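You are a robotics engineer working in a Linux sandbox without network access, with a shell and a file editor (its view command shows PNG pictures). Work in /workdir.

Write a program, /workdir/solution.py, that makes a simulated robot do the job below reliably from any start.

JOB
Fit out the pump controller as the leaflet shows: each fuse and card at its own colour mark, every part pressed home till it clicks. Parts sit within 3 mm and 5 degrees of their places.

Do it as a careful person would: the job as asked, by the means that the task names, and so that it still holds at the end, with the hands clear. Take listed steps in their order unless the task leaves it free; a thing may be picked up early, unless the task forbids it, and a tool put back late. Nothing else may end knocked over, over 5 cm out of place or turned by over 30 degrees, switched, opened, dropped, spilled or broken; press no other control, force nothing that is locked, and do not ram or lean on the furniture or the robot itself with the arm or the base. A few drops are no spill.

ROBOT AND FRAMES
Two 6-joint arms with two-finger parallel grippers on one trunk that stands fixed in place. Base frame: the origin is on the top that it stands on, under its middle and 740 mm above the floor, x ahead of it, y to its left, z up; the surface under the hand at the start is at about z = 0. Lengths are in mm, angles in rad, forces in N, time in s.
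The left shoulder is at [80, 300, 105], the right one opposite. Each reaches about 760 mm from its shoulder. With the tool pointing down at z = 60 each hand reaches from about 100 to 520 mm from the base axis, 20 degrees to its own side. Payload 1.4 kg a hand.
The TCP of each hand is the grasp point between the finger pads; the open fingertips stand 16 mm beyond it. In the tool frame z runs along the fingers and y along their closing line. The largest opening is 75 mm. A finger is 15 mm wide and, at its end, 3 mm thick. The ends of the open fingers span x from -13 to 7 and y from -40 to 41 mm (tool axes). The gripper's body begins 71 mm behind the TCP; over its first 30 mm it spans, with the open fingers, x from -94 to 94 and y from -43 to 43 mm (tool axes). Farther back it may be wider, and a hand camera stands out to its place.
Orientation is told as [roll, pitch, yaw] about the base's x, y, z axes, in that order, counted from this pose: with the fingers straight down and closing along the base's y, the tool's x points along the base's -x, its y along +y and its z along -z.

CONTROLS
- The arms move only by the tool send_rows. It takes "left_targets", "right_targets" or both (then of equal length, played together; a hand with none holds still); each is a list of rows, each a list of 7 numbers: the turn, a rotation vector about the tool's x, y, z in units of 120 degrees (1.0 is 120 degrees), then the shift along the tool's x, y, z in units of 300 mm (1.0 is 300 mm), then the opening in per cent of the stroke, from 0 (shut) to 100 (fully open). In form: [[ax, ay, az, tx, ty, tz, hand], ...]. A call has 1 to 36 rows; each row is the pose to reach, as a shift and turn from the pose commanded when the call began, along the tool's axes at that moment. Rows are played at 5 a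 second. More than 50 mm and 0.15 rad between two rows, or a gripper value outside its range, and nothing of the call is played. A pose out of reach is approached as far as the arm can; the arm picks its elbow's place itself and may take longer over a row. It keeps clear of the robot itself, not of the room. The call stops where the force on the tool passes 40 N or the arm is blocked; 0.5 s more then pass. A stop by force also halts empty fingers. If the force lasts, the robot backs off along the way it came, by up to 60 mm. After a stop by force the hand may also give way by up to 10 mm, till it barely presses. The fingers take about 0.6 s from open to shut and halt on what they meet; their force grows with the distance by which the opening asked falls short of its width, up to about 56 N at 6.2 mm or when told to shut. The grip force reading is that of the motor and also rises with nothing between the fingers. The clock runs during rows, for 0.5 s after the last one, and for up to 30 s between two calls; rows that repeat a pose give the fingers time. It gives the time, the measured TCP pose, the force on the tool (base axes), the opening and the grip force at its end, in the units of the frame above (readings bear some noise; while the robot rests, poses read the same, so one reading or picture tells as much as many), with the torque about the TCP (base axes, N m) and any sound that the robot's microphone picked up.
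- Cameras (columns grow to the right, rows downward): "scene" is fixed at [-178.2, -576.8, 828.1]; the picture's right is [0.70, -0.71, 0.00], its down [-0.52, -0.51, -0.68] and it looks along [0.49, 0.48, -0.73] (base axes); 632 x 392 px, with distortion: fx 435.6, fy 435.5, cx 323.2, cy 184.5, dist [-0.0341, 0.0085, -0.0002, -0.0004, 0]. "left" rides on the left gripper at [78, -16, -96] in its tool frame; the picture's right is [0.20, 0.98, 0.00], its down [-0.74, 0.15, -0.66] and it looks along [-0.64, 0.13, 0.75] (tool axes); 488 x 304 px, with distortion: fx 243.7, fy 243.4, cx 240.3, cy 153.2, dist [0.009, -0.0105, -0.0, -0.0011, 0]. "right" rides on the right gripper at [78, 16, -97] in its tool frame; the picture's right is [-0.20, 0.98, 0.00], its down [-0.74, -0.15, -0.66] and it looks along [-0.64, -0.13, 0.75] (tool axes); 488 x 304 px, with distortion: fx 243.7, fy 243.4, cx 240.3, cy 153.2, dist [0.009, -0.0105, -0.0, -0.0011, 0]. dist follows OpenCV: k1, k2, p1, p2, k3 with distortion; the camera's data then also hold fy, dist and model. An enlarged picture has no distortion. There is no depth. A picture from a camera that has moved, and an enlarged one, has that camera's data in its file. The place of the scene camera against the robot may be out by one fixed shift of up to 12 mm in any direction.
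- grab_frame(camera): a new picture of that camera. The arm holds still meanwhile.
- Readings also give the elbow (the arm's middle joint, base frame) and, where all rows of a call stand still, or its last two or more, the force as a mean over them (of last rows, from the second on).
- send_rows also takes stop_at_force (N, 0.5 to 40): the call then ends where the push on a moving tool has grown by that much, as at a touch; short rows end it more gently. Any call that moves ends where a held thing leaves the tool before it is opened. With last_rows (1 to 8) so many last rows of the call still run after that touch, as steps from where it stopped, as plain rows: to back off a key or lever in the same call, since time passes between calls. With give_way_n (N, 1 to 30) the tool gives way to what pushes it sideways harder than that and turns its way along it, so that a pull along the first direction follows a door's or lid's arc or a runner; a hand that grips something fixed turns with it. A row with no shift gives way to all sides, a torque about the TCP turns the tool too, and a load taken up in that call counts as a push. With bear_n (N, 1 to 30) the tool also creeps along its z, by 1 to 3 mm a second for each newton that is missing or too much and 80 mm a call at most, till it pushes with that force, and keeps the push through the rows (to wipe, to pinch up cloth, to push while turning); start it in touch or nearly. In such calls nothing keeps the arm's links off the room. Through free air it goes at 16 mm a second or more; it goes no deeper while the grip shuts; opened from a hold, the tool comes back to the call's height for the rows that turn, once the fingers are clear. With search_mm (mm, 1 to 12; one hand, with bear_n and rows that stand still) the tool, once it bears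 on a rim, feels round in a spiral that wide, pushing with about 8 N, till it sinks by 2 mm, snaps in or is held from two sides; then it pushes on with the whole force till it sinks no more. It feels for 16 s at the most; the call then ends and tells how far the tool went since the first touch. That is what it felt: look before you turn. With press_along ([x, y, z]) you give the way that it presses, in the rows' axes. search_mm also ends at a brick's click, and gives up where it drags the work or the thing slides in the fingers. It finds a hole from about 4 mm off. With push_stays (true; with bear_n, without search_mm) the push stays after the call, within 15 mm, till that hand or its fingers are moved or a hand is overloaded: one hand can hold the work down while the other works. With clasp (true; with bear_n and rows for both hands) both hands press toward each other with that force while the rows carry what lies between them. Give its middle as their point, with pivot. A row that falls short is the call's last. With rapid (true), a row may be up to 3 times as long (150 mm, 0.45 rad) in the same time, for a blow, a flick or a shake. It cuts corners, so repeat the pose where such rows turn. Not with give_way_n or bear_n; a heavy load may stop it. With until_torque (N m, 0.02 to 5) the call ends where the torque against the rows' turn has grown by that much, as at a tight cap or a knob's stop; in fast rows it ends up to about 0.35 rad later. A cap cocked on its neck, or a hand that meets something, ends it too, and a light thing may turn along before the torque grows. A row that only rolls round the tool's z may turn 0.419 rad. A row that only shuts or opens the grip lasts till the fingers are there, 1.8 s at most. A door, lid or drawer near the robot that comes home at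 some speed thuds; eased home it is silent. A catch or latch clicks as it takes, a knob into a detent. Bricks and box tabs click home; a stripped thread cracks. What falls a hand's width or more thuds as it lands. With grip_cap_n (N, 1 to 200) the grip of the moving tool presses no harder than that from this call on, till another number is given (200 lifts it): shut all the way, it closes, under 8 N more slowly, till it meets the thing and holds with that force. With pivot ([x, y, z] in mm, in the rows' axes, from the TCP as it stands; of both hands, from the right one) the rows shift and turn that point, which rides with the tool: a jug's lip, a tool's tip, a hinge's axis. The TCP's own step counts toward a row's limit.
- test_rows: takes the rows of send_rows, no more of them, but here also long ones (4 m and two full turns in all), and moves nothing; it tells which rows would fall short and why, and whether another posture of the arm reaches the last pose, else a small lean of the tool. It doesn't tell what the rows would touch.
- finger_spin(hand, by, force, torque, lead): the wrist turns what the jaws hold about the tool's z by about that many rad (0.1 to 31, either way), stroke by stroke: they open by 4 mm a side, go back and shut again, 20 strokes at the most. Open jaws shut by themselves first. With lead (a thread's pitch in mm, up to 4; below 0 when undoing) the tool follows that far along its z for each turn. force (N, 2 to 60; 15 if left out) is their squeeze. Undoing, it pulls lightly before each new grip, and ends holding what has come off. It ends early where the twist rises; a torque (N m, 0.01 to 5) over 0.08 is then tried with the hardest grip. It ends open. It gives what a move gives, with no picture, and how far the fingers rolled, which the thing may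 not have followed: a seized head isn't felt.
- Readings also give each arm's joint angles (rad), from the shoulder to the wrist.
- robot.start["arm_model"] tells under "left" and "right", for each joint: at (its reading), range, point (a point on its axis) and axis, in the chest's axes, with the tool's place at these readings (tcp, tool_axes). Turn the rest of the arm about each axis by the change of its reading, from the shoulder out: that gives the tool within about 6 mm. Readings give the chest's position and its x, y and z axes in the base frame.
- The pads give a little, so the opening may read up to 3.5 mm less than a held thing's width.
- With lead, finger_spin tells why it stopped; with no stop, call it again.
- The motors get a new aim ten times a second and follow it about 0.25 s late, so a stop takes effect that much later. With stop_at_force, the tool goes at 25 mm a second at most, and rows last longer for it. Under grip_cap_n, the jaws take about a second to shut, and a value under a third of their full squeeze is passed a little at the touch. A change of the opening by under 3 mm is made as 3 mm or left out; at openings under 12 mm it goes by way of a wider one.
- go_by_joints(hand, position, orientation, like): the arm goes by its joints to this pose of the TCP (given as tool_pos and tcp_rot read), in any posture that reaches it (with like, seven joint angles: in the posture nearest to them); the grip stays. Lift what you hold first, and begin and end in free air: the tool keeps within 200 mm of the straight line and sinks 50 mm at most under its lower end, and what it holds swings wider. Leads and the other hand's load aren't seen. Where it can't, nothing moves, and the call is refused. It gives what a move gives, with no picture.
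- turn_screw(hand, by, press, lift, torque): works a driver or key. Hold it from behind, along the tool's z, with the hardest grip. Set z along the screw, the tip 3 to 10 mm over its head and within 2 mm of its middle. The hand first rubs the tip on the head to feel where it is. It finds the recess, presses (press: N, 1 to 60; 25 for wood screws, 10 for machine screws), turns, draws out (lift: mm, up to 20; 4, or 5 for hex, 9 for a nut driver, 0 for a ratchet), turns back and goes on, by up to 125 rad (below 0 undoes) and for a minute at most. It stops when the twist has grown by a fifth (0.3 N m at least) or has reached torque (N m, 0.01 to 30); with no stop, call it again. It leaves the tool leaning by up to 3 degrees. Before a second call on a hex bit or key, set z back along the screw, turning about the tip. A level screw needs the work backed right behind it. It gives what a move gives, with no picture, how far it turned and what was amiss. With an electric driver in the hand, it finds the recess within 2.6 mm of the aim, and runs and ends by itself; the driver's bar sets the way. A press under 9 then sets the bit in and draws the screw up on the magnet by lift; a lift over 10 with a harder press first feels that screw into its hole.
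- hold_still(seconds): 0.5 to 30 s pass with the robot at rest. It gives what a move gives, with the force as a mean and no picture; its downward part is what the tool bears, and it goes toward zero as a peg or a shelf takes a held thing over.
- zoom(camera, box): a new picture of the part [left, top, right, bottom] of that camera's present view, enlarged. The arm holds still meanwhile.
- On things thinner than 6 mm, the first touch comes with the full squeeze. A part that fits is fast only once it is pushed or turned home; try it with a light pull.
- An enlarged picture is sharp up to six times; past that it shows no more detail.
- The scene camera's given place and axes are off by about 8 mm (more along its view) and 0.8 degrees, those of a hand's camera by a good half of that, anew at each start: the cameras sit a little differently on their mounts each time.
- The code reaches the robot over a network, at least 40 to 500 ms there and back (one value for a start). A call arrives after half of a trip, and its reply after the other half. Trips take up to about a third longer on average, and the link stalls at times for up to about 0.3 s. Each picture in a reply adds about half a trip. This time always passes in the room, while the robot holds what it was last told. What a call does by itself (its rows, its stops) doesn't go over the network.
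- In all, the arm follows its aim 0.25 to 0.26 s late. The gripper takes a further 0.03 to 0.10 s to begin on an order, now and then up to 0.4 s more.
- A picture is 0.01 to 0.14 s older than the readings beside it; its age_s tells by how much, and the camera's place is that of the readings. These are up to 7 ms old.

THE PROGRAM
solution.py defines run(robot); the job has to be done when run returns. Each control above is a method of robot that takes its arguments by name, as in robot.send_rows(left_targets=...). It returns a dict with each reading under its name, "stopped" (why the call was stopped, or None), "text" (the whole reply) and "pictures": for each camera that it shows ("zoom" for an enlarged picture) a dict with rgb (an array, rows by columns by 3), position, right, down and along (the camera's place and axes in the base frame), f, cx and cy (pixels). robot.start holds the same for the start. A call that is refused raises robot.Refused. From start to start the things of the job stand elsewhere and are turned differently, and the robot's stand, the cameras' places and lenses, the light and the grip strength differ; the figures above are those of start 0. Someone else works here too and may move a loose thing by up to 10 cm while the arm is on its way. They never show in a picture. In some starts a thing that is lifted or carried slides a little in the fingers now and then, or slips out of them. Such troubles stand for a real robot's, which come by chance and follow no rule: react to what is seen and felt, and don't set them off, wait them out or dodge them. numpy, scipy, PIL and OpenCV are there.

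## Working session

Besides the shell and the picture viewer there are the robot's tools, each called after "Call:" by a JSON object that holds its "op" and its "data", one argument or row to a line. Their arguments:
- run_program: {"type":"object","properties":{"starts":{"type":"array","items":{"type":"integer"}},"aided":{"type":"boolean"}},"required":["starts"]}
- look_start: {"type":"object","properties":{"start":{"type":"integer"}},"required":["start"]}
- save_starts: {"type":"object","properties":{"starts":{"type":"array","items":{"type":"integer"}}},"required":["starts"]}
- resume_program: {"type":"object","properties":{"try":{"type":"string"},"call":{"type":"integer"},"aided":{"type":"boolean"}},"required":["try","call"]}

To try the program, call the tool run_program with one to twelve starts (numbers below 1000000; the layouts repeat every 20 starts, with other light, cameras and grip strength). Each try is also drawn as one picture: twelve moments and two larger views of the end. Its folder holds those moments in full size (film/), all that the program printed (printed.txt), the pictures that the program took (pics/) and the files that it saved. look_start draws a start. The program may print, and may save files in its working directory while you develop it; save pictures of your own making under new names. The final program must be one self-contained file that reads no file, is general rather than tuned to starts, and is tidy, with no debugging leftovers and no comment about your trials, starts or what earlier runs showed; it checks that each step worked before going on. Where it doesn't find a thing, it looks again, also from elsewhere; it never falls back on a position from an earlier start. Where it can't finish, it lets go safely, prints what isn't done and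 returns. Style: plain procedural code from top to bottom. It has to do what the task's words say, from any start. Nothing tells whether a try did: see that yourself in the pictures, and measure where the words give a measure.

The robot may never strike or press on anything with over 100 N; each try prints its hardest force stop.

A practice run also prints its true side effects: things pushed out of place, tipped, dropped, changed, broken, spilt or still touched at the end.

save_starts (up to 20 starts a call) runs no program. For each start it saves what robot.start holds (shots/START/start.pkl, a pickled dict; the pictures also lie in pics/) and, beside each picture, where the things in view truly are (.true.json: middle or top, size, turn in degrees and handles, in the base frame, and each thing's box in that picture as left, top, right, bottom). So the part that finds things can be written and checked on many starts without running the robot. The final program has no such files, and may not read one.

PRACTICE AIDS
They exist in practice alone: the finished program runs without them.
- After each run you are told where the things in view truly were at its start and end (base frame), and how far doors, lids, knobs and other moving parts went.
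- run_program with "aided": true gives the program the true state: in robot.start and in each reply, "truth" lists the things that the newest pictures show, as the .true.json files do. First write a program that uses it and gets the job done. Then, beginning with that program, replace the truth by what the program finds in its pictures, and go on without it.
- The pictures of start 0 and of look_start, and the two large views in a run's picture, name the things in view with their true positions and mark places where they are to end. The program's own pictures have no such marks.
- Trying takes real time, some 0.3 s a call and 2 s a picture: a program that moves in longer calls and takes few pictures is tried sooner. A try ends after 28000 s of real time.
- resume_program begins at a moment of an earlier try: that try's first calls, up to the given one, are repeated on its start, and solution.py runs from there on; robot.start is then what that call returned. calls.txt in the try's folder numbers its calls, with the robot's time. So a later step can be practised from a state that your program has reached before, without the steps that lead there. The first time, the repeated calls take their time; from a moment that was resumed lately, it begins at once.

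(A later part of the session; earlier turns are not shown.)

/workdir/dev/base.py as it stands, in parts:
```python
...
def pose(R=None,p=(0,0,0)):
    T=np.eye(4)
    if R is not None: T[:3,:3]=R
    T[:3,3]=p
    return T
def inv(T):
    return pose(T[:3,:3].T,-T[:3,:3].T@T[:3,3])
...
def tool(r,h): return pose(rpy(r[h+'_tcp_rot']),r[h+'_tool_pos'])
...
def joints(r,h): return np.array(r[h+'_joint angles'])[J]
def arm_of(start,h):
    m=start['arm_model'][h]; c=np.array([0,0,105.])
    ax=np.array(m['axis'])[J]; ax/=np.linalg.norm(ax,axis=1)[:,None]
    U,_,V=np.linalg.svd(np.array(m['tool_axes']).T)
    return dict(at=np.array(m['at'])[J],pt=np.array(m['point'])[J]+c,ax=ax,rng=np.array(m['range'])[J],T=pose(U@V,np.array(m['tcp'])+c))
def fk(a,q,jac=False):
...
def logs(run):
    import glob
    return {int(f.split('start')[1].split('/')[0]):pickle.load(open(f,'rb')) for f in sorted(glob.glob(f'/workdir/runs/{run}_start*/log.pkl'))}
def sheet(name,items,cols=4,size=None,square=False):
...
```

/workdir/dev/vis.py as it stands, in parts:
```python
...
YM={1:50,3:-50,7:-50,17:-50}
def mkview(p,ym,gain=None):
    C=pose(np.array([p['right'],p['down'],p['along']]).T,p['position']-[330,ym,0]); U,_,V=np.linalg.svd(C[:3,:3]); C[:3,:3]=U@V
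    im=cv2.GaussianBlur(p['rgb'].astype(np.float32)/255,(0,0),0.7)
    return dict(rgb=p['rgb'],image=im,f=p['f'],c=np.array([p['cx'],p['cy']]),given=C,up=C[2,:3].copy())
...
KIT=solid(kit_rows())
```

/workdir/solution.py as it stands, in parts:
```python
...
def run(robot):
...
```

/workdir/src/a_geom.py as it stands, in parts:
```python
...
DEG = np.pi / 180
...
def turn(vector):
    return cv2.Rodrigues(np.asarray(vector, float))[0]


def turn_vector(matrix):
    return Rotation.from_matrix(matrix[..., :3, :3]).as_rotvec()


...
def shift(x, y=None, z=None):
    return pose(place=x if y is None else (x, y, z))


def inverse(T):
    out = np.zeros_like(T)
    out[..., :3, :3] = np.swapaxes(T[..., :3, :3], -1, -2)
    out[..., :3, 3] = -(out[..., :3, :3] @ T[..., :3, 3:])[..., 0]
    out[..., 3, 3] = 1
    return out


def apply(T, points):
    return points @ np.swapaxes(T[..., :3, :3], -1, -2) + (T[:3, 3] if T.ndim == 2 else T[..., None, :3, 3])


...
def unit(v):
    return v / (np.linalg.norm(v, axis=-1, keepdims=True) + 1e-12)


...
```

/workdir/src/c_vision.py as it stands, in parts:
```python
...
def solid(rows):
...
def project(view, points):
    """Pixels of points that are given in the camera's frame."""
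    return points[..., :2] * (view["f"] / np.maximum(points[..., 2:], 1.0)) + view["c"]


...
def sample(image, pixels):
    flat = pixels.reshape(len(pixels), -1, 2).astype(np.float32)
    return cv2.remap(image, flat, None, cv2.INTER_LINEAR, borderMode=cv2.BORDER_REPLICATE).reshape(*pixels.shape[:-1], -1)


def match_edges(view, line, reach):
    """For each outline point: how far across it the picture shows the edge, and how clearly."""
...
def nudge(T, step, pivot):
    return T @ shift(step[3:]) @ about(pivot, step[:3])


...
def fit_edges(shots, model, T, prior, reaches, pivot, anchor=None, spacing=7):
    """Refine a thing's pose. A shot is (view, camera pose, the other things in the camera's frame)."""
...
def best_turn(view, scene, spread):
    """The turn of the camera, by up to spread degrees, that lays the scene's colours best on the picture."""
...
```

View /workdir/v/a.png

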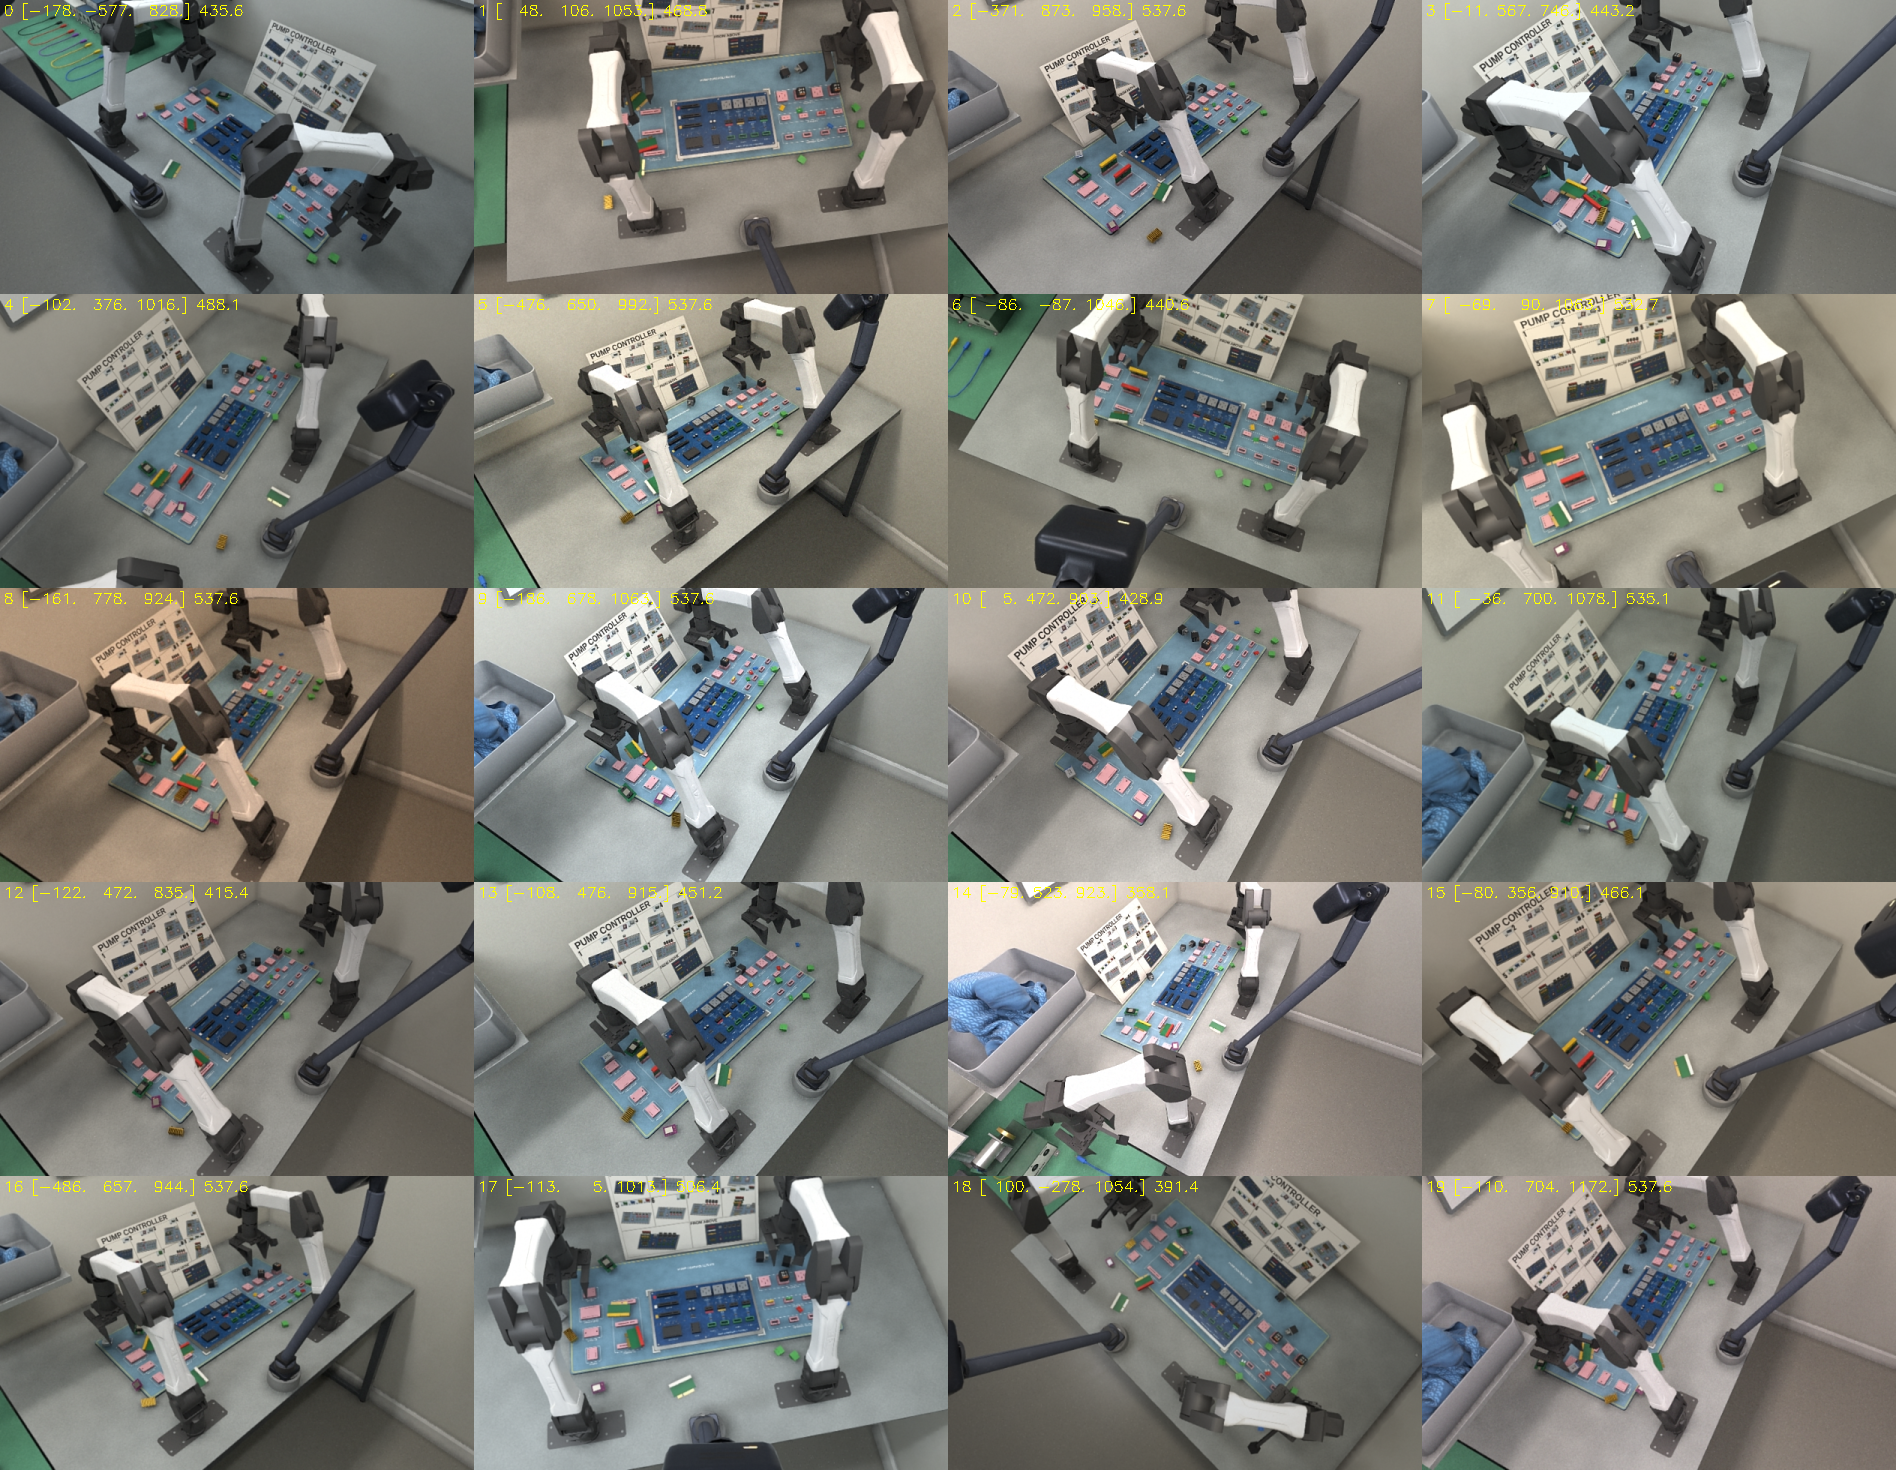

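```bash
cd /workdir; python -c "
import sys; sys.path.insert(0,'dev')
from base import *
L=logs('008'); it=[]
for s in (7,):
  for e in L[s]['log']:
    if e['tag'].startswith('g '):
        p=e['r']['pictures']['zoom']; T=tool(e['state'],'right'); C=pose(np.array([p['right'],p['down'],p['along']]).T,p['position'])
        w=(e['state']['right_width'])/2
        S=2.6 if 'wide' in e['tag'] else 6
        ax=e['tag'][2]
        if ax=='y':
            sg=1 if e['tag'][3]=='+' else -1
            A=np.array([[1/S,0,-130 if S<3 else -80],[0,0,sg*w],[0,-1/S,40 if S<3 else 35],[0,0,1]])
        else: A=np.array([[0,0,0],[1/S,0,-120 if S<3 else -55],[0,-1/S,40 if S<3 else 35],[0,0,1]])
        H=np.array([[p['f'],0,p['cx']],[0,p['f'],p['cy']],[0,0,1]])@(inv(C)@T)[:3]@A
        im=cv2.warpPerspective(p['rgb'],H,(640,720),flags=cv2.WARP_INVERSE_MAP|cv2.INTER_CUBIC)
        im=(255*(im/255.)**.6).astype(np.uint8)
        st=int(round(S*(20 if S<3 else 10)))
        for k in range(0,720,st): im[k,::3]=(255,0,0)
        for k in range(0,640,st): im[::3,k]=(255,0,0)
        it.append((e['tag'],im))
print([i[0] for i in it])
sheet('v/a.png',it[:6],3,(640,720))
"
```

```text
['g y+ 100 wide', 'g y+ 100 tip', 'g y+ 0 wide', 'g y+ 0 tip', 'g x- 100 wide', 'g x- 100 tip', 'g x- 0 wide', 'g x- 0 tip']
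```

View /workdir/v/a.png

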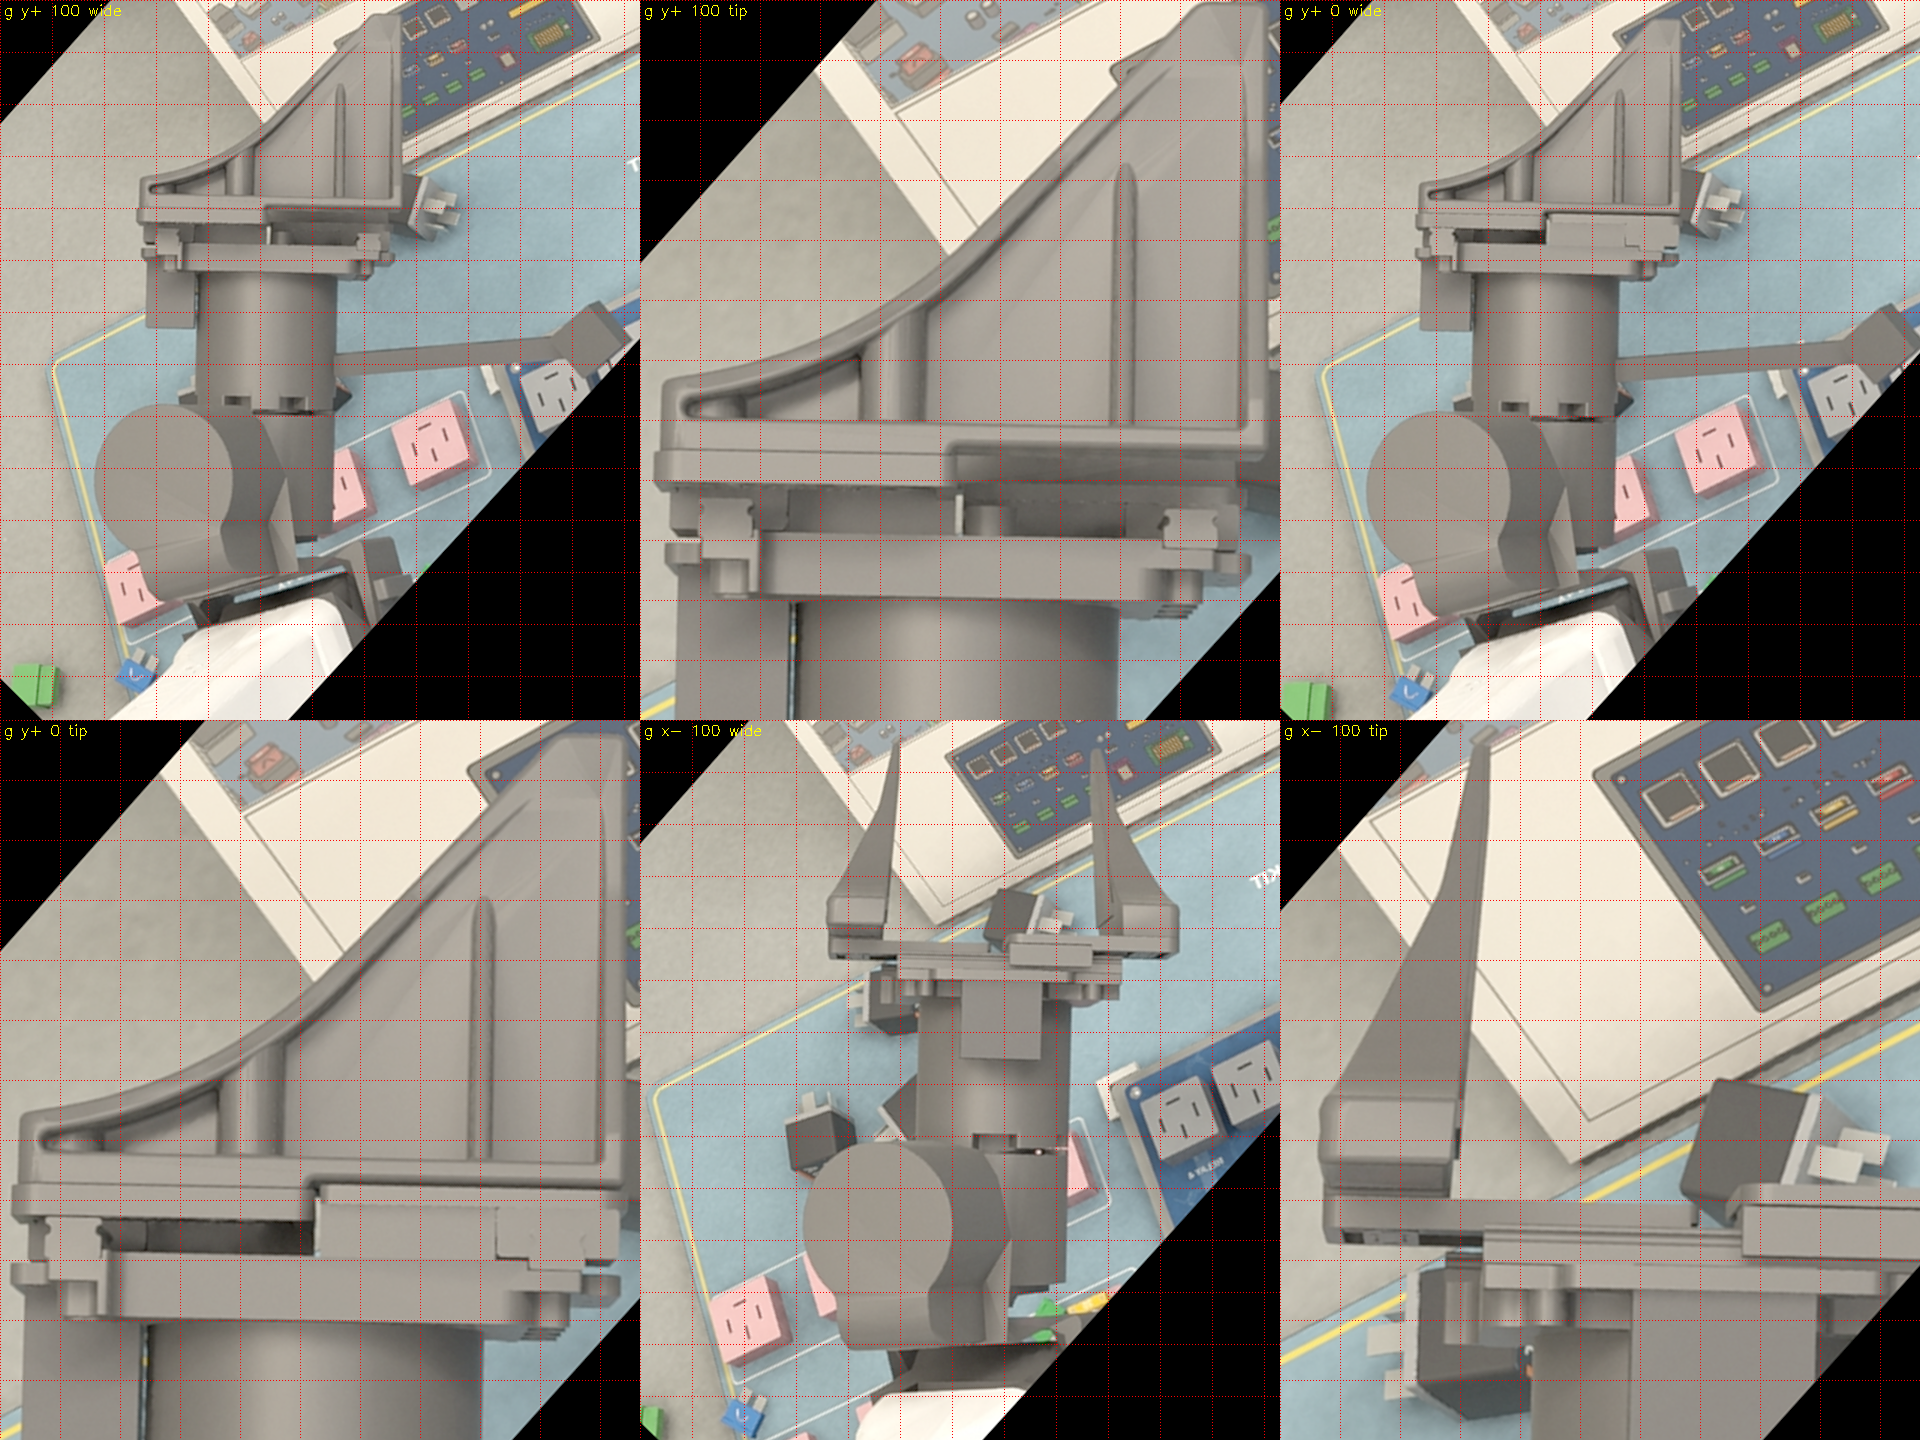

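```bash
cd /workdir/dev; cat > loc1.py <<'EOF'
from vis import *
FINGER=np.array([(16,-5,2.5),(8,-12,3.6),(0,-18.5,5.2),(-8,-25,7.2),(-16,-33,9.8),(-25,-42,14),(-34,-54,17.5),(-41,-68,19.7),(-47,-94,21),(-64,-94,23)])
def hand_model(w,m):
    R=[('hidden',(-94-m,-43-m,-81),(7+m,43+m,-59+m))]
    for (z1,_,_),(z0,x,t) in zip(FINGER,FINGER[1:]):
        R+=[('hidden',(x-m,w/2-m,z0),(7+m,w/2+t+m,z1+m)),('hidden',(x-m,-w/2-t-m,z0),(7+m,-w/2+m,z1+m))]
    return solid(R)
YM[27]=-50; out=[]
if __name__=='__main__':
 for s,d in logs('008').items():
    for i,e in enumerate(d['log']):
        if e['tag']!='full': continue
        p=e['r']['pictures']['zoom']; v=mkview(p,YM[s]); h=e['args']['camera']; t=time.time()
        Tt=shift(-330,-YM[s],0)@tool(e['state'],h); G=[(hand_model(75,2),inverse(v['given'])@Tt)]
        C=v['given']@best_turn(v,[(KIT,inverse(v['given']))]+G,7.5)
        piv=C[:3,3].copy()
        f=fit_edges([(v,np.eye(4),G)],KIT,inverse(C),np.diag([1/(3*DEG)**2]*3+[1/8**2]*3),(10,8,6,4,3,2,2),piv)
        C=inverse(f['T']); D=inverse(v['given'])@C
        sd=np.sqrt(np.diag(np.linalg.inv(f['info']+1e-6*np.eye(6))))
        if i%7==0 or f['support']<.4: print(s,i,h,'%.2f'%(time.time()-t),'sup %.2f'%f['support'],f['count'],turn_vector(D)/DEG,C[:3,3]-v['given'][:3,3])
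        out.append(dict(s=s,i=i,h=h,C=C,given=v['given'],sup=f['support'],n=f['count'],q=joints(e['state'],h),tool=Tt,info=f['info'],piv=piv,state=e['state']))
 pickle.dump(out,open('/workdir/dev/loc1.pkl','wb'))
EOF
python loc1.py | head -70
```

```text
17 21 right 0.17 sup 0.56 617 [-0.42 -1.89 -3.23] [ 4.76 -2.43 -7.62]
17 35 right 0.19 sup 0.56 797 [3.15 2.09 1.14] [ 8.77 -4.23 -0.49]
17 49 right 0.16 sup 0.50 747 [1.11 3.56 0.55] [10.54 -3.85 -3.26]
17 63 right 0.19 sup 0.52 968 [ 3.29  1.35 -0.4 ] [ 9.1  -1.11  2.36]
17 77 right 0.16 sup 0.55 777 [ 3.13 -0.55 -1.72] [ 7.5  -5.1  -1.12]
17 112 left 0.15 sup 0.60 431 [-3.62 -1.6   6.31] [ 2.8   8.83 -6.25]
17 126 left 0.18 sup 0.61 677 [ 5.25 -1.87  2.24] [15.57  0.36  6.35]
17 140 left 0.15 sup 0.61 673 [2.38 0.11 5.94] [12.51  2.    6.6 ]
17 154 left 0.15 sup 0.69 498 [-1.06 -0.34  7.61] [ 5.85 10.74 -4.37]
17 168 left 0.18 sup 0.54 694 [ 4.32 -3.63  0.73] [11.47 -5.4   5.6 ]
27 28 right 0.17 sup 0.67 619 [-1.97 -0.16 -4.55] [ 0.17  3.02 -0.39]
27 42 right 0.20 sup 0.67 807 [ 3.57  2.3  -1.58] [ 6.54 -7.73 11.91]
27 46 right 0.19 sup 0.20 710 [-4.84  3.35  4.59] [ 5.36  7.62 10.43]
27 56 right 0.17 sup 0.66 763 [ 2.43  3.83 -1.97] [ 9.25  0.98 11.52]
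27 70 right 0.19 sup 0.65 969 [ 2.77  1.31 -3.17] [ 5.85 -1.08 13.88]
27 80 right 0.17 sup 0.30 679 [ 0.16 -1.2   0.75] [-11.89   4.29  -0.13]
27 84 right 0.16 sup 0.68 819 [ 2.06 -0.07 -4.07] [ 1.19 -3.98  8.04]
27 119 left 0.16 sup 0.63 477 [0.87 0.47 0.19] [0.4  3.11 4.42]
27 133 left 0.21 sup 0.56 678 [-0.57 -0.2  -0.38] [ 3.38 -1.77  2.01]
27 147 left 0.16 sup 0.59 736 [-0.45 -0.73 -0.88] [5.   0.83 1.36]
27 161 left 0.15 sup 0.66 503 [ 0.72 -0.22  0.15] [0.57 3.44 4.44]
27 175 left 0.18 sup 0.56 657 [-1.04  0.17 -0.03] [ 1.1  -1.84  3.06]
7 28 right 0.17 sup 0.66 612 [-1.65 -0.23 -5.52] [  0.11 -10.6  -11.28]
7 42 right 0.18 sup 0.68 764 [ 3.69  2.19 -2.64] [15.88 -1.71 -0.3 ]
7 56 right 0.16 sup 0.63 657 [ 2.5   3.74 -2.93] [17.42  2.27 -2.65]
7 58 right 0.18 sup 0.26 904 [-1.47 -0.49 -5.81] [-5.66 -8.57 -4.23]
7 70 right 0.18 sup 0.64 931 [ 3.05  1.29 -4.05] [15.95 -6.58  0.31]
7 84 right 0.15 sup 0.66 763 [ 2.29 -0.19 -5.07] [ 11.38 -10.29  -3.75]
7 119 left 0.15 sup 0.62 476 [ 0.68  0.31 -0.02] [-2.14  0.5  -2.37]
7 133 left 0.20 sup 0.53 665 [-0.61 -0.45 -0.76] [ 0.68  2.11 -4.24]
7 147 left 0.15 sup 0.54 713 [-0.66 -0.82 -1.16] [-2.49  1.75 -2.93]
7 161 left 0.16 sup 0.59 528 [ 0.52 -0.26 -0.09] [-3.2   2.08 -2.5 ]
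7 175 left 0.17 sup 0.51 658 [-1.17  0.03 -0.25] [-0.95  0.93 -3.49]
```

```bash
cd /workdir/dev; cat > kin1.py <<'EOF'
from vis import *
from base import fk,arm_of
from scipy.optimize import least_squares
D=pickle.load(open('loc1.pkl','rb')); L=logs('008'); YM[27]=-50
def axes(a,q):
    T=np.eye(4); A=[];P=[]
    for i in range(6):
        A.append(T[:3,:3]@a['ax'][i]);P.append(T[:3,:3]@a['pt'][i]+T[:3,3]); R=turn(a['ax'][i]*(q[i]-a['at'][i])); T=T@pose(R,a['pt'][i]-R@a['pt'][i])
    return np.array(A),np.array(P),T@a['T']
def torque(a,q):
    A,P,T=axes(a,q)
    com=[((P[1]+P[2])/2,1.0,2),((P[2]+P[3])/2,.8,3),(P[4],.4,4),(P[5],.35,5),(apply(T,np.array([-40,0,-85.])),.7,6)]
    return np.array([sum(np.cross(c-P[j],[0,0,-9.81e-3*m])@A[j] for c,m,n in com if j<n) for j in range(6)])
for s in L:
  for h in('left','right'):
    a=arm_of(L[s]['start'],h); d=[x for x in D if x['s']==s and x['h']==h and x['sup']>.45]
    log=L[s]['log']; W=shift(-330,-YM[s],0)
    for x in d:
        qs=[joints(e['state'],h) for e in log[:x['i']+1] if e['name']!='zoom']
        play=np.zeros(6)
        for q0,q1 in zip(qs,qs[1:]): play=np.clip(play+(q1-q0)/0.02,-1,1)
        x['play']=play; x['tau']=torque(a,x['q']); x['mount']=inverse(x['tool'])@x['given']; x['F']=fk(a,x['q'])
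    def res(p,use):
        out=[]
        for x in d:
            dq=p[:6]+p[18:24]*x['tau']*use[0]+p[24:30]*x['play']*use[1]+p[30:36]*np.tanh(x['tau']/.1)*use[2]+p[36:42]*(x['q']-a['at'])*use[3]
            T=pose(turn(p[6:9]),p[9:12])@x['tool']@inverse(x['F'])@fk(a,x['q']+dq)@x['mount']@pose(turn(p[12:15]),p[15:18])
            pt=apply(inverse(x['mount']),np.array([0,0,16.]))
            out.append(np.r_[turn_vector(T@inverse(x['C']))*100,apply(T,pt)-apply(x['C'],pt)])
        return np.array(out)
    sig=np.r_[[.06]*6,[.005]*3,5,5,2,[.01]*3,[4]*3,[.02]*6,[.01]*6,[.01]*6,[.02]*6]
    for use in((0,0,0,0),(1,0,0,0),(1,1,0,0),(1,1,1,0),(1,1,1,1)):
        r=least_squares(lambda p:np.r_[res(p,use).ravel()/.4,p/sig],np.zeros(42),x_scale=sig,max_nfev=6)
        e=res(r.x,use); print(s,h,use,len(d),'rms',np.sqrt((e**2).mean(0)))
    p=r.x; print('  off',p[:6]/DEG,'base',p[6:9]/DEG,p[9:12],'mount',p[12:15]/DEG,p[15:18]);print('  comp',p[18:24]/DEG,'play',p[24:30]/DEG,'gplay',p[30:36]/DEG,'scale%',p[36:42]*100)
print(np.array([x['tau'] for x in d[:5]]))
EOF
time python kin1.py
```

```text
17 left (0, 0, 0, 0) 38 rms [0.29 0.34 0.22 0.58 0.76 0.43]
17 left (1, 0, 0, 0) 38 rms [0.17 0.21 0.2  0.39 0.64 0.25]
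17 left (1, 1, 0, 0) 38 rms [0.16 0.2  0.13 0.32 0.34 0.24]
17 left (1, 1, 1, 0) 38 rms [0.16 0.2  0.13 0.32 0.34 0.23]
17 left (1, 1, 1, 1) 38 rms [0.16 0.19 0.14 0.31 0.33 0.23]
  off [ 0.36  1.13 -0.31  3.58  2.26 -3.35] base [ 0.3  -0.58 -0.22] [16.62 -6.75 -1.73] mount [-0.13 -0.08  0.16] [-0.71  4.1   0.74]
  comp [ 0.   -0.1   0.17  0.98  0.23  0.07] play [-0.14  0.01  0.01 -0.01 -0.05 -0.  ] gplay [-0.    0.03 -0.01 -0.02 -0.08  0.19] scale% [-0.11  1.2  -0.18  0.47 -1.05  0.  ]
17 right (0, 0, 0, 0) 38 rms [0.34 0.67 0.28 0.63 0.54 0.45]
17 right (1, 0, 0, 0) 38 rms [0.26 0.62 0.27 0.5  0.5  0.32]
17 right (1, 1, 0, 0) 38 rms [0.26 0.62 0.2  0.5  0.43 0.3 ]
17 right (1, 1, 1, 0) 38 rms [0.26 0.62 0.2  0.5  0.42 0.3 ]
17 right (1, 1, 1, 1) 38 rms [0.26 0.61 0.19 0.47 0.43 0.29]
  off [-0.41  0.07  0.85  2.81 -0.54 -1.03] base [-0.09 -0.44  0.2 ] [16.82  2.64  0.95] mount [-0.5   0.17  0.15] [ 0.96 -2.06  1.86]
  comp [-0.    0.06  0.02  0.86 -0.19 -0.02] play [-0.11 -0.04 -0.02 -0.01 -0.04 -0.07] gplay [-0.    0.    0.02 -0.    0.06 -0.05] scale% [ 0.34  0.07 -0.01  0.14 -0.26  0.06]
27 left (0, 0, 0, 0) 38 rms [0.31 0.29 0.23 0.5  0.67 0.38]
27 left (1, 0, 0, 0) 38 rms [0.18 0.22 0.22 0.44 0.6  0.21]
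27 left (1, 1, 0, 0) 38 rms [0.19 0.19 0.16 0.33 0.44 0.18]
27 left (1, 1, 1, 0) 38 rms [0.19 0.21 0.16 0.32 0.42 0.19]
27 left (1, 1, 1, 1) 38 rms [0.19 0.2  0.15 0.32 0.41 0.19]
  off [-0.54  0.19  0.58 -0.49 -1.51 -0.48] base [ 0.32 -0.75 -0.03] [0.61 1.96 0.3 ] mount [-0.17  0.06 -0.07] [0.65 6.4  0.67]
  comp [ 0.    0.03 -0.09  0.3   0.11  0.03] play [-0.11 -0.02  0.01  0.   -0.05 -0.04] gplay [0.   0.01 0.02 0.11 0.03 0.09] scale% [ 0.05  0.02 -0.17 -0.55 -0.5  -0.03]
27 right (0, 0, 0, 0) 36 rms [0.27 0.67 0.26 0.64 0.56 0.5 ]
27 right (1, 0, 0, 0) 36 rms [0.23 0.57 0.25 0.52 0.54 0.35]
27 right (1, 1, 0, 0) 36 rms [0.22 0.57 0.13 0.49 0.43 0.33]
27 right (1, 1, 1, 0) 36 rms [0.22 0.56 0.14 0.5  0.43 0.33]
27 right (1, 1, 1, 1) 36 rms [0.22 0.55 0.16 0.49 0.42 0.32]
  off [ 0.13 -0.05  0.66  2.49  1.25 -2.44] base [ 0.06 -0.37  0.17] [13.98  3.85  1.18] mount [-0.42  0.22 -0.07] [ 3.92  1.62 -9.3 ]
  comp [ 0.    0.08  0.05  0.78 -0.28 -0.06] play [-0.12 -0.04 -0.    0.03 -0.01 -0.04] gplay [ 0.   -0.    0.02  0.04  0.09 -0.14] scale% [ 0.31 -0.07 -0.15 -0.04  0.02  0.  ]
7 left (0, 0, 0, 0) 38 rms [0.31 0.37 0.21 0.45 0.58 0.41]
7 left (1, 0, 0, 0) 38 rms [0.19 0.3  0.2  0.36 0.47 0.25]
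7 left (1, 1, 0, 0) 38 rms [0.19 0.3  0.16 0.35 0.38 0.21]
7 left (1, 1, 1, 0) 38 rms [0.19 0.3  0.16 0.36 0.36 0.21]
7 left (1, 1, 1, 1) 38 rms [0.17 0.28 0.17 0.36 0.35 0.21]
  off [-0.49  0.3  -0.15 -0.29 -1.47 -0.42] base [ 0.42 -0.63  0.  ] [-0.9   1.41 -0.49] mount [-0.38 -0.19 -0.27] [ 1.67 -1.78  0.93]
  comp [ 0.    0.01  0.03  0.3   0.3  -0.01] play [-0.06 -0.03  0.   -0.01 -0.03 -0.05] gplay [-0.    0.01 -0.    0.08  0.08 -0.04] scale% [-0.27  0.24 -0.27 -0.75 -0.12  0.04]
7 right (0, 0, 0, 0) 37 rms [0.32 0.48 0.23 0.57 0.52 0.47]
7 right (1, 0, 0, 0) 37 rms [0.26 0.39 0.22 0.38 0.49 0.32]
7 right (1, 1, 0, 0) 37 rms [0.27 0.38 0.16 0.35 0.47 0.28]
7 right (1, 1, 1, 0) 37 rms [0.26 0.39 0.16 0.35 0.45 0.28]
7 right (1, 1, 1, 1) 37 rms [0.26 0.39 0.16 0.34 0.45 0.27]
  off [ 0.2   0.59  0.09  2.63  1.25 -3.33] base [ 0.07 -0.33  0.17] [14.03  2.59  0.58] mount [-0.15 -0.43 -0.36] [-0.2   0.44  6.47]
  comp [-0.   -0.01  0.11  0.69 -0.3   0.05] play [-0.07 -0.05 -0.01  0.01  0.    0.01] gplay [-0.    0.02  0.    0.05  0.13  0.12] scale% [-0.02  0.91 -0.1  -0.14  0.07 -0.09]
[[ 0.    7.51  4.69  0.13 -0.13  0.  ]
 [ 0.    3.97  4.82  0.24  0.1  -0.  ]
 [ 0.    6.28  4.66  0.08  0.08 -0.  ]
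 [ 0.    2.51  4.93  0.35 -0.04 -0.  ]
 [ 0.    2.5   4.92  0.35 -0.05 -0.  ]]
real	1m1.070s
user	1m16.293s
sys	0m0.142s
```

```bash
cd /workdir/dev; cat > t.py <<'EOF'
from vis import *
from loc1 import FINGER
it=[]
for s,d in logs('008').items():
    for e in d['log']:
        if e['tag'].startswith('tips') and s in(7,27) and (e['tag'][-3:] in('100',) or e['tag'][-2:] in('25',' 0')):
            h=e['args']['camera']; p=e['r']['pictures']['zoom']; v=mkview(p,0); T=inverse(v['given'])@shift(-330,0,0)@tool(e['state'],h); w=e['state'][h+'_width']
            im=cv2.resize((255*(p['rgb']/255.)**.7).astype(np.uint8),None,fx=1.3,fy=1.3,interpolation=cv2.INTER_CUBIC)
            for sg in(-1,1):
                for pts,col in (([(x,sg*w/2,z) for z,x,t in FINGER[:6]],(255,0,0)),([(7,sg*w/2,z) for z,x,t in FINGER[:6]],(0,255,0)),([(7,sg*(w/2+t),z) for z,x,t in FINGER[:6]],(255,255,0))):
                    cv2.polylines(im,[((project(v,apply(T,np.array(pts,float)))+.5)*1.3*8).astype(np.int32)],False,col,1,cv2.LINE_AA,3)
            it.append((f"{s} {e['tag']} {w}",im))
sheet('../v/a.png',it,3)
EOF
python t.py
```

```text
(no output)
```

View /workdir/v/a.png

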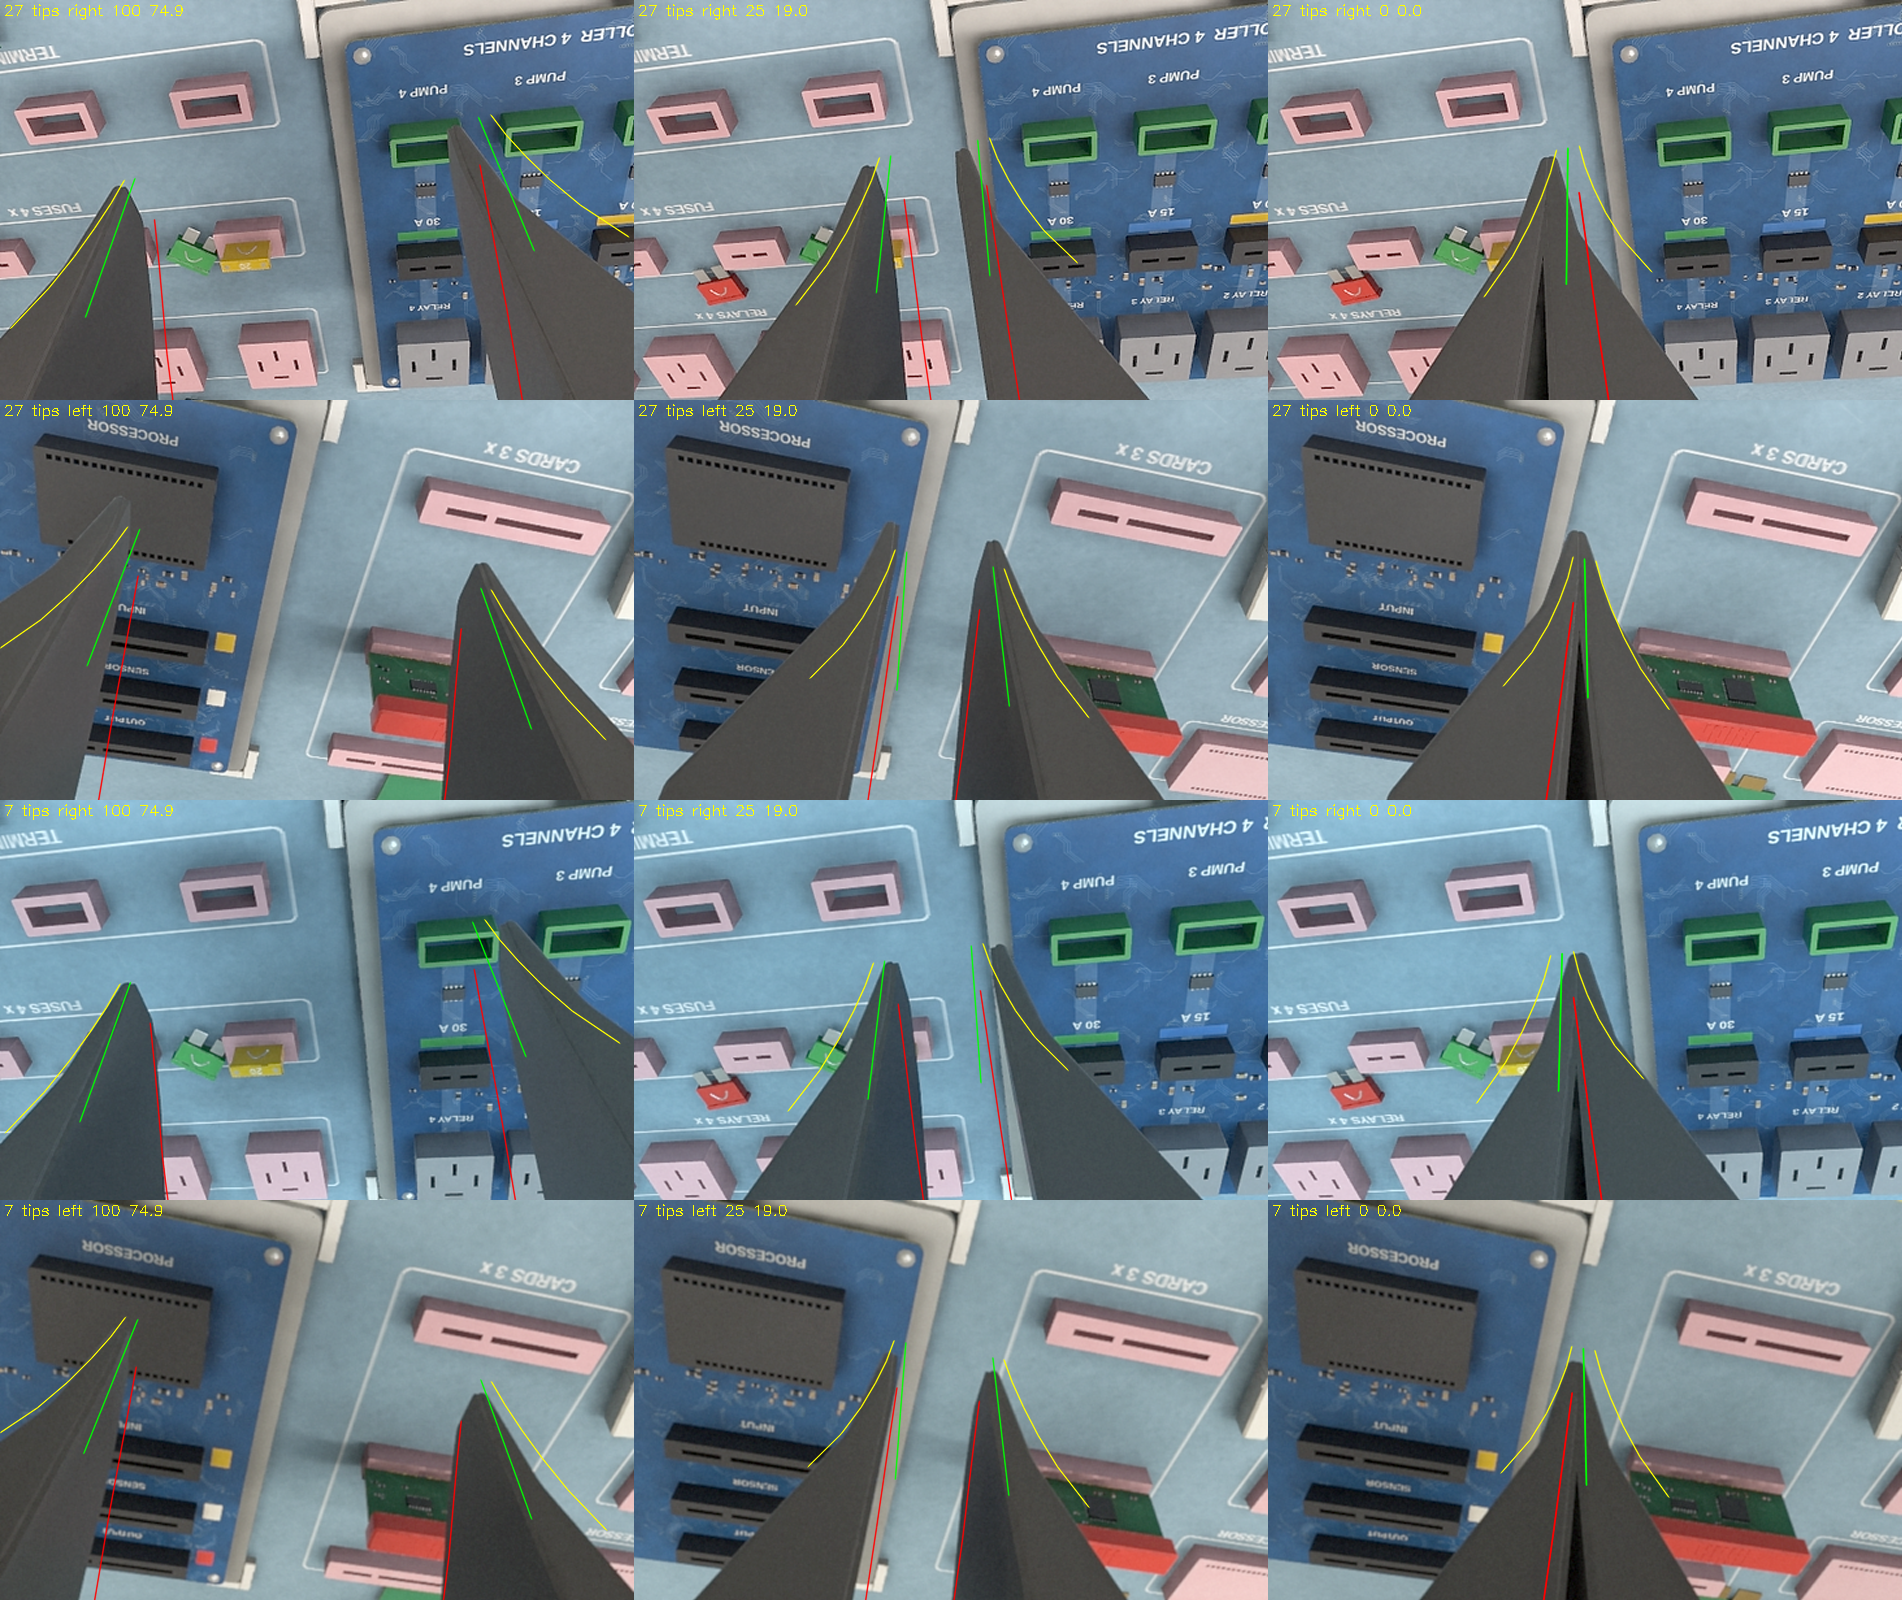

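```bash
cd /workdir/dev; cat > fingfit.py <<'EOF'
from vis import *
from scipy.optimize import least_squares
Z=np.array([16,14.5,8,0,-6,-12,-25,-34.]); X0=np.array([-4.5,-6,-12,-18.5,-23,-29,-42,-54.]); T0=np.array([2,2.5,3.6,4.8,6,8.5,14,17.5])
def wire(X,Th,wedge,w,side,camy):
    segs=[]
    y=lambda z:side*(w/2+wedge*max(0,-z)/34)
    outer=[(7,side*(w/2+t),z) for z,t in zip(Z,Th)]
    segs+=[(a,b,side) for a,b in zip(outer[1:],outer[2:])]+[((7,side*(w/2+.3),16),(7,side*(w/2+Th[0]-.3),16),side)]
    if w>10 and side*(side*w/2-camy)>8:
        inner=[(5,y(16),16)]+[(x,y(z),z) for z,x in zip(Z,X)]
        segs+=[(b,a,side) for a,b in zip(inner,inner[1:])]
    P=[];D=[]
    for a,b,s in segs:
        a,b=np.array(a,float),np.array(b,float)
        for u in (.15,.38,.62,.85): P.append(a+(b-a)*u);D.append((b-a)*s)
    return np.array(P),np.array(D)
def line_of(v,T,sh,w,camy):
    P,D=map(np.concatenate,zip(*[wire(sh[:8],sh[8:16],sh[16],w,s,camy) for s in(-1,1)]))
    px=project(v,apply(T,P)); run=unit(project(v,apply(T,P+unit(D)*.1))-px); ac=run[:,::-1]*(1,-1)
    return dict(points=P,pixels=px,across=ac,before=np.full((len(P),3),.15),after=np.full((len(P),3),.5))
G={}
for s,d in logs('008').items():
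    for e in d['log']:
        if e['tag'].startswith('tips'):
            h=e['args']['camera']; v=mkview(e['r']['pictures']['zoom'],0); T=inverse(v['given'])@shift(-330,0,0)@tool(e['state'],h)
            G.setdefault((s,h),dict(T0=T,T=T,v=[],camy=inverse(T)[1,3]))['v'].append((v,e['state'][h+'_width']))
sh=np.r_[X0,T0,1.]; sh0=sh.copy()
for k,g in G.items():
    grid=np.array(list(itertools.product(np.arange(-14,14.1,1.4),repeat=3))); sc=0
    for v,w in g['v']:
        l=line_of(v,g['T0'],sh,w,g['camy']); lum=np.log(cv2.GaussianBlur(v['image'],(0,0),1.5).max(2)+.05)[...,None]
        px=project(v,apply(g['T0'],l['points'][None]+grid[:,None])); 
        sc=sc+np.clip(sample(lum,px+l['across']*4)-sample(lum,px-l['across']*4),-.5,.5).sum((1,2))
    g['T']=g['T0']@shift(grid[sc.argmax()]); print(k,grid[sc.argmax()],sc.max())
piv=np.array([0,0,16.])
for reach in(6,4,3,3,2,2):
    M=[]
    for g in G.values():
        for v,w in g['v']:
            l=line_of(v,g['T'],sh,w,g['camy']); o,c=match_edges(v,l,reach); c*=((l['pixels']>4)&(l['pixels']<(484,304))).all(1); M.append((g,v,w,l['pixels']+l['across']*o[:,None],l['across'],c))
    gs=list(G.values())
    def res(p):
        for i,g in enumerate(gs): g['N']=nudge(g['T'],p[17+6*i:23+6*i],piv)
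        out=[((line_of(v,g['N'],p[:17],w,g['camy'])['pixels']-tp)*ac).sum(1)*c/.4 for g,v,w,tp,ac,c in M]
        return np.concatenate(out+[(p[:17]-sh0)/2]+[turn_vector(inverse(g['T0'])@g['N'])/(.4*DEG) for g in gs])
    r=least_squares(res,np.r_[sh,np.zeros(6*len(gs))],loss='soft_l1',max_nfev=4,x_scale=np.r_[[1]*17,[.01,.01,.01,1,1,1]*len(gs)]); e=res(r.x); sh=r.x[:17]
    for g in gs: g['T']=g['N']
    print(reach,np.median(np.abs(e))*.4)
print(sh[:8],sh[8:16],sh[16]); it=[]
for k,g in G.items():
    D=inverse(g['T0'])@g['T']; print(k,turn_vector(D)/DEG,apply(D,piv)-piv,inverse(g['T'])[:3,3])
    v,w=g['v'][0 if k[1]=='left' else 2]; im=cv2.resize(v['rgb'][:,100:420],None,fx=2,fy=2,interpolation=cv2.INTER_CUBIC)
    for u in line_of(v,g['T'],sh,w,g['camy'])['pixels']: cv2.circle(im,tuple(((u-(100,0)+.5)*2).astype(int)),1,(255,255,0))
    it.append((k,im))
sheet('../v/a.png',it,3); pickle.dump({k:inverse(g['T']) for k,g in G.items()},open('mounts.pkl','wb'))
EOF
time python fingfit.py
```

```text
(17, 'right') [ 0.  -1.4 -7. ] 134.51562
(17, 'left') [ 5.6  0.  -2.8] 120.37226
(27, 'right') [-4.2 -5.6  2.8] 142.21773
(27, 'left') [ 7.  -2.8 -2.8] 120.01215
(7, 'right') [ 4.2  4.2 -9.8] 130.60245
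(7, 'left') [-1.4 -1.4 -4.2] 121.622314
6 0.7624004177738329
4 0.5656961493005678
3 0.43462522680777865
3 0.29924261359828863
2 0.23808878141578493
2 0.20474323668610472
[ -4.69  -6.32 -12.69 -19.6  -26.1  -32.69 -48.89 -54.  ] [ 1.79  2.92  3.76  4.97  5.77  6.62 11.2  14.81] 3.234991693272588
(17, 'right') [ 0.54 -2.75  0.2 ] [-0.35 -2.08 -5.18] [ 73.26  15.68 -95.53]
(17, 'left') [-0.48 -2.87  0.33] [3.68 0.98 1.77] [  69.62  -16.53 -101.73]
(27, 'right') [ 0.53 -2.56  0.15] [-5.1  -5.57  5.49] [  77.14   20.02 -105.73]
(27, 'left') [-0.38 -2.75  0.16] [ 4.81 -2.32  2.4 ] [  69.06  -14.51 -101.51]
(7, 'right') [-0.22 -3.04  0.72] [ 3.23  3.85 -6.95] [ 69.42  12.76 -93.01]
(7, 'left') [-0.63 -2.6   0.07] [-1.73 -1.2  -2.81] [ 74.18 -14.39 -97.13]
real	0m11.242s
user	0m12.431s
sys	0m0.271s
```

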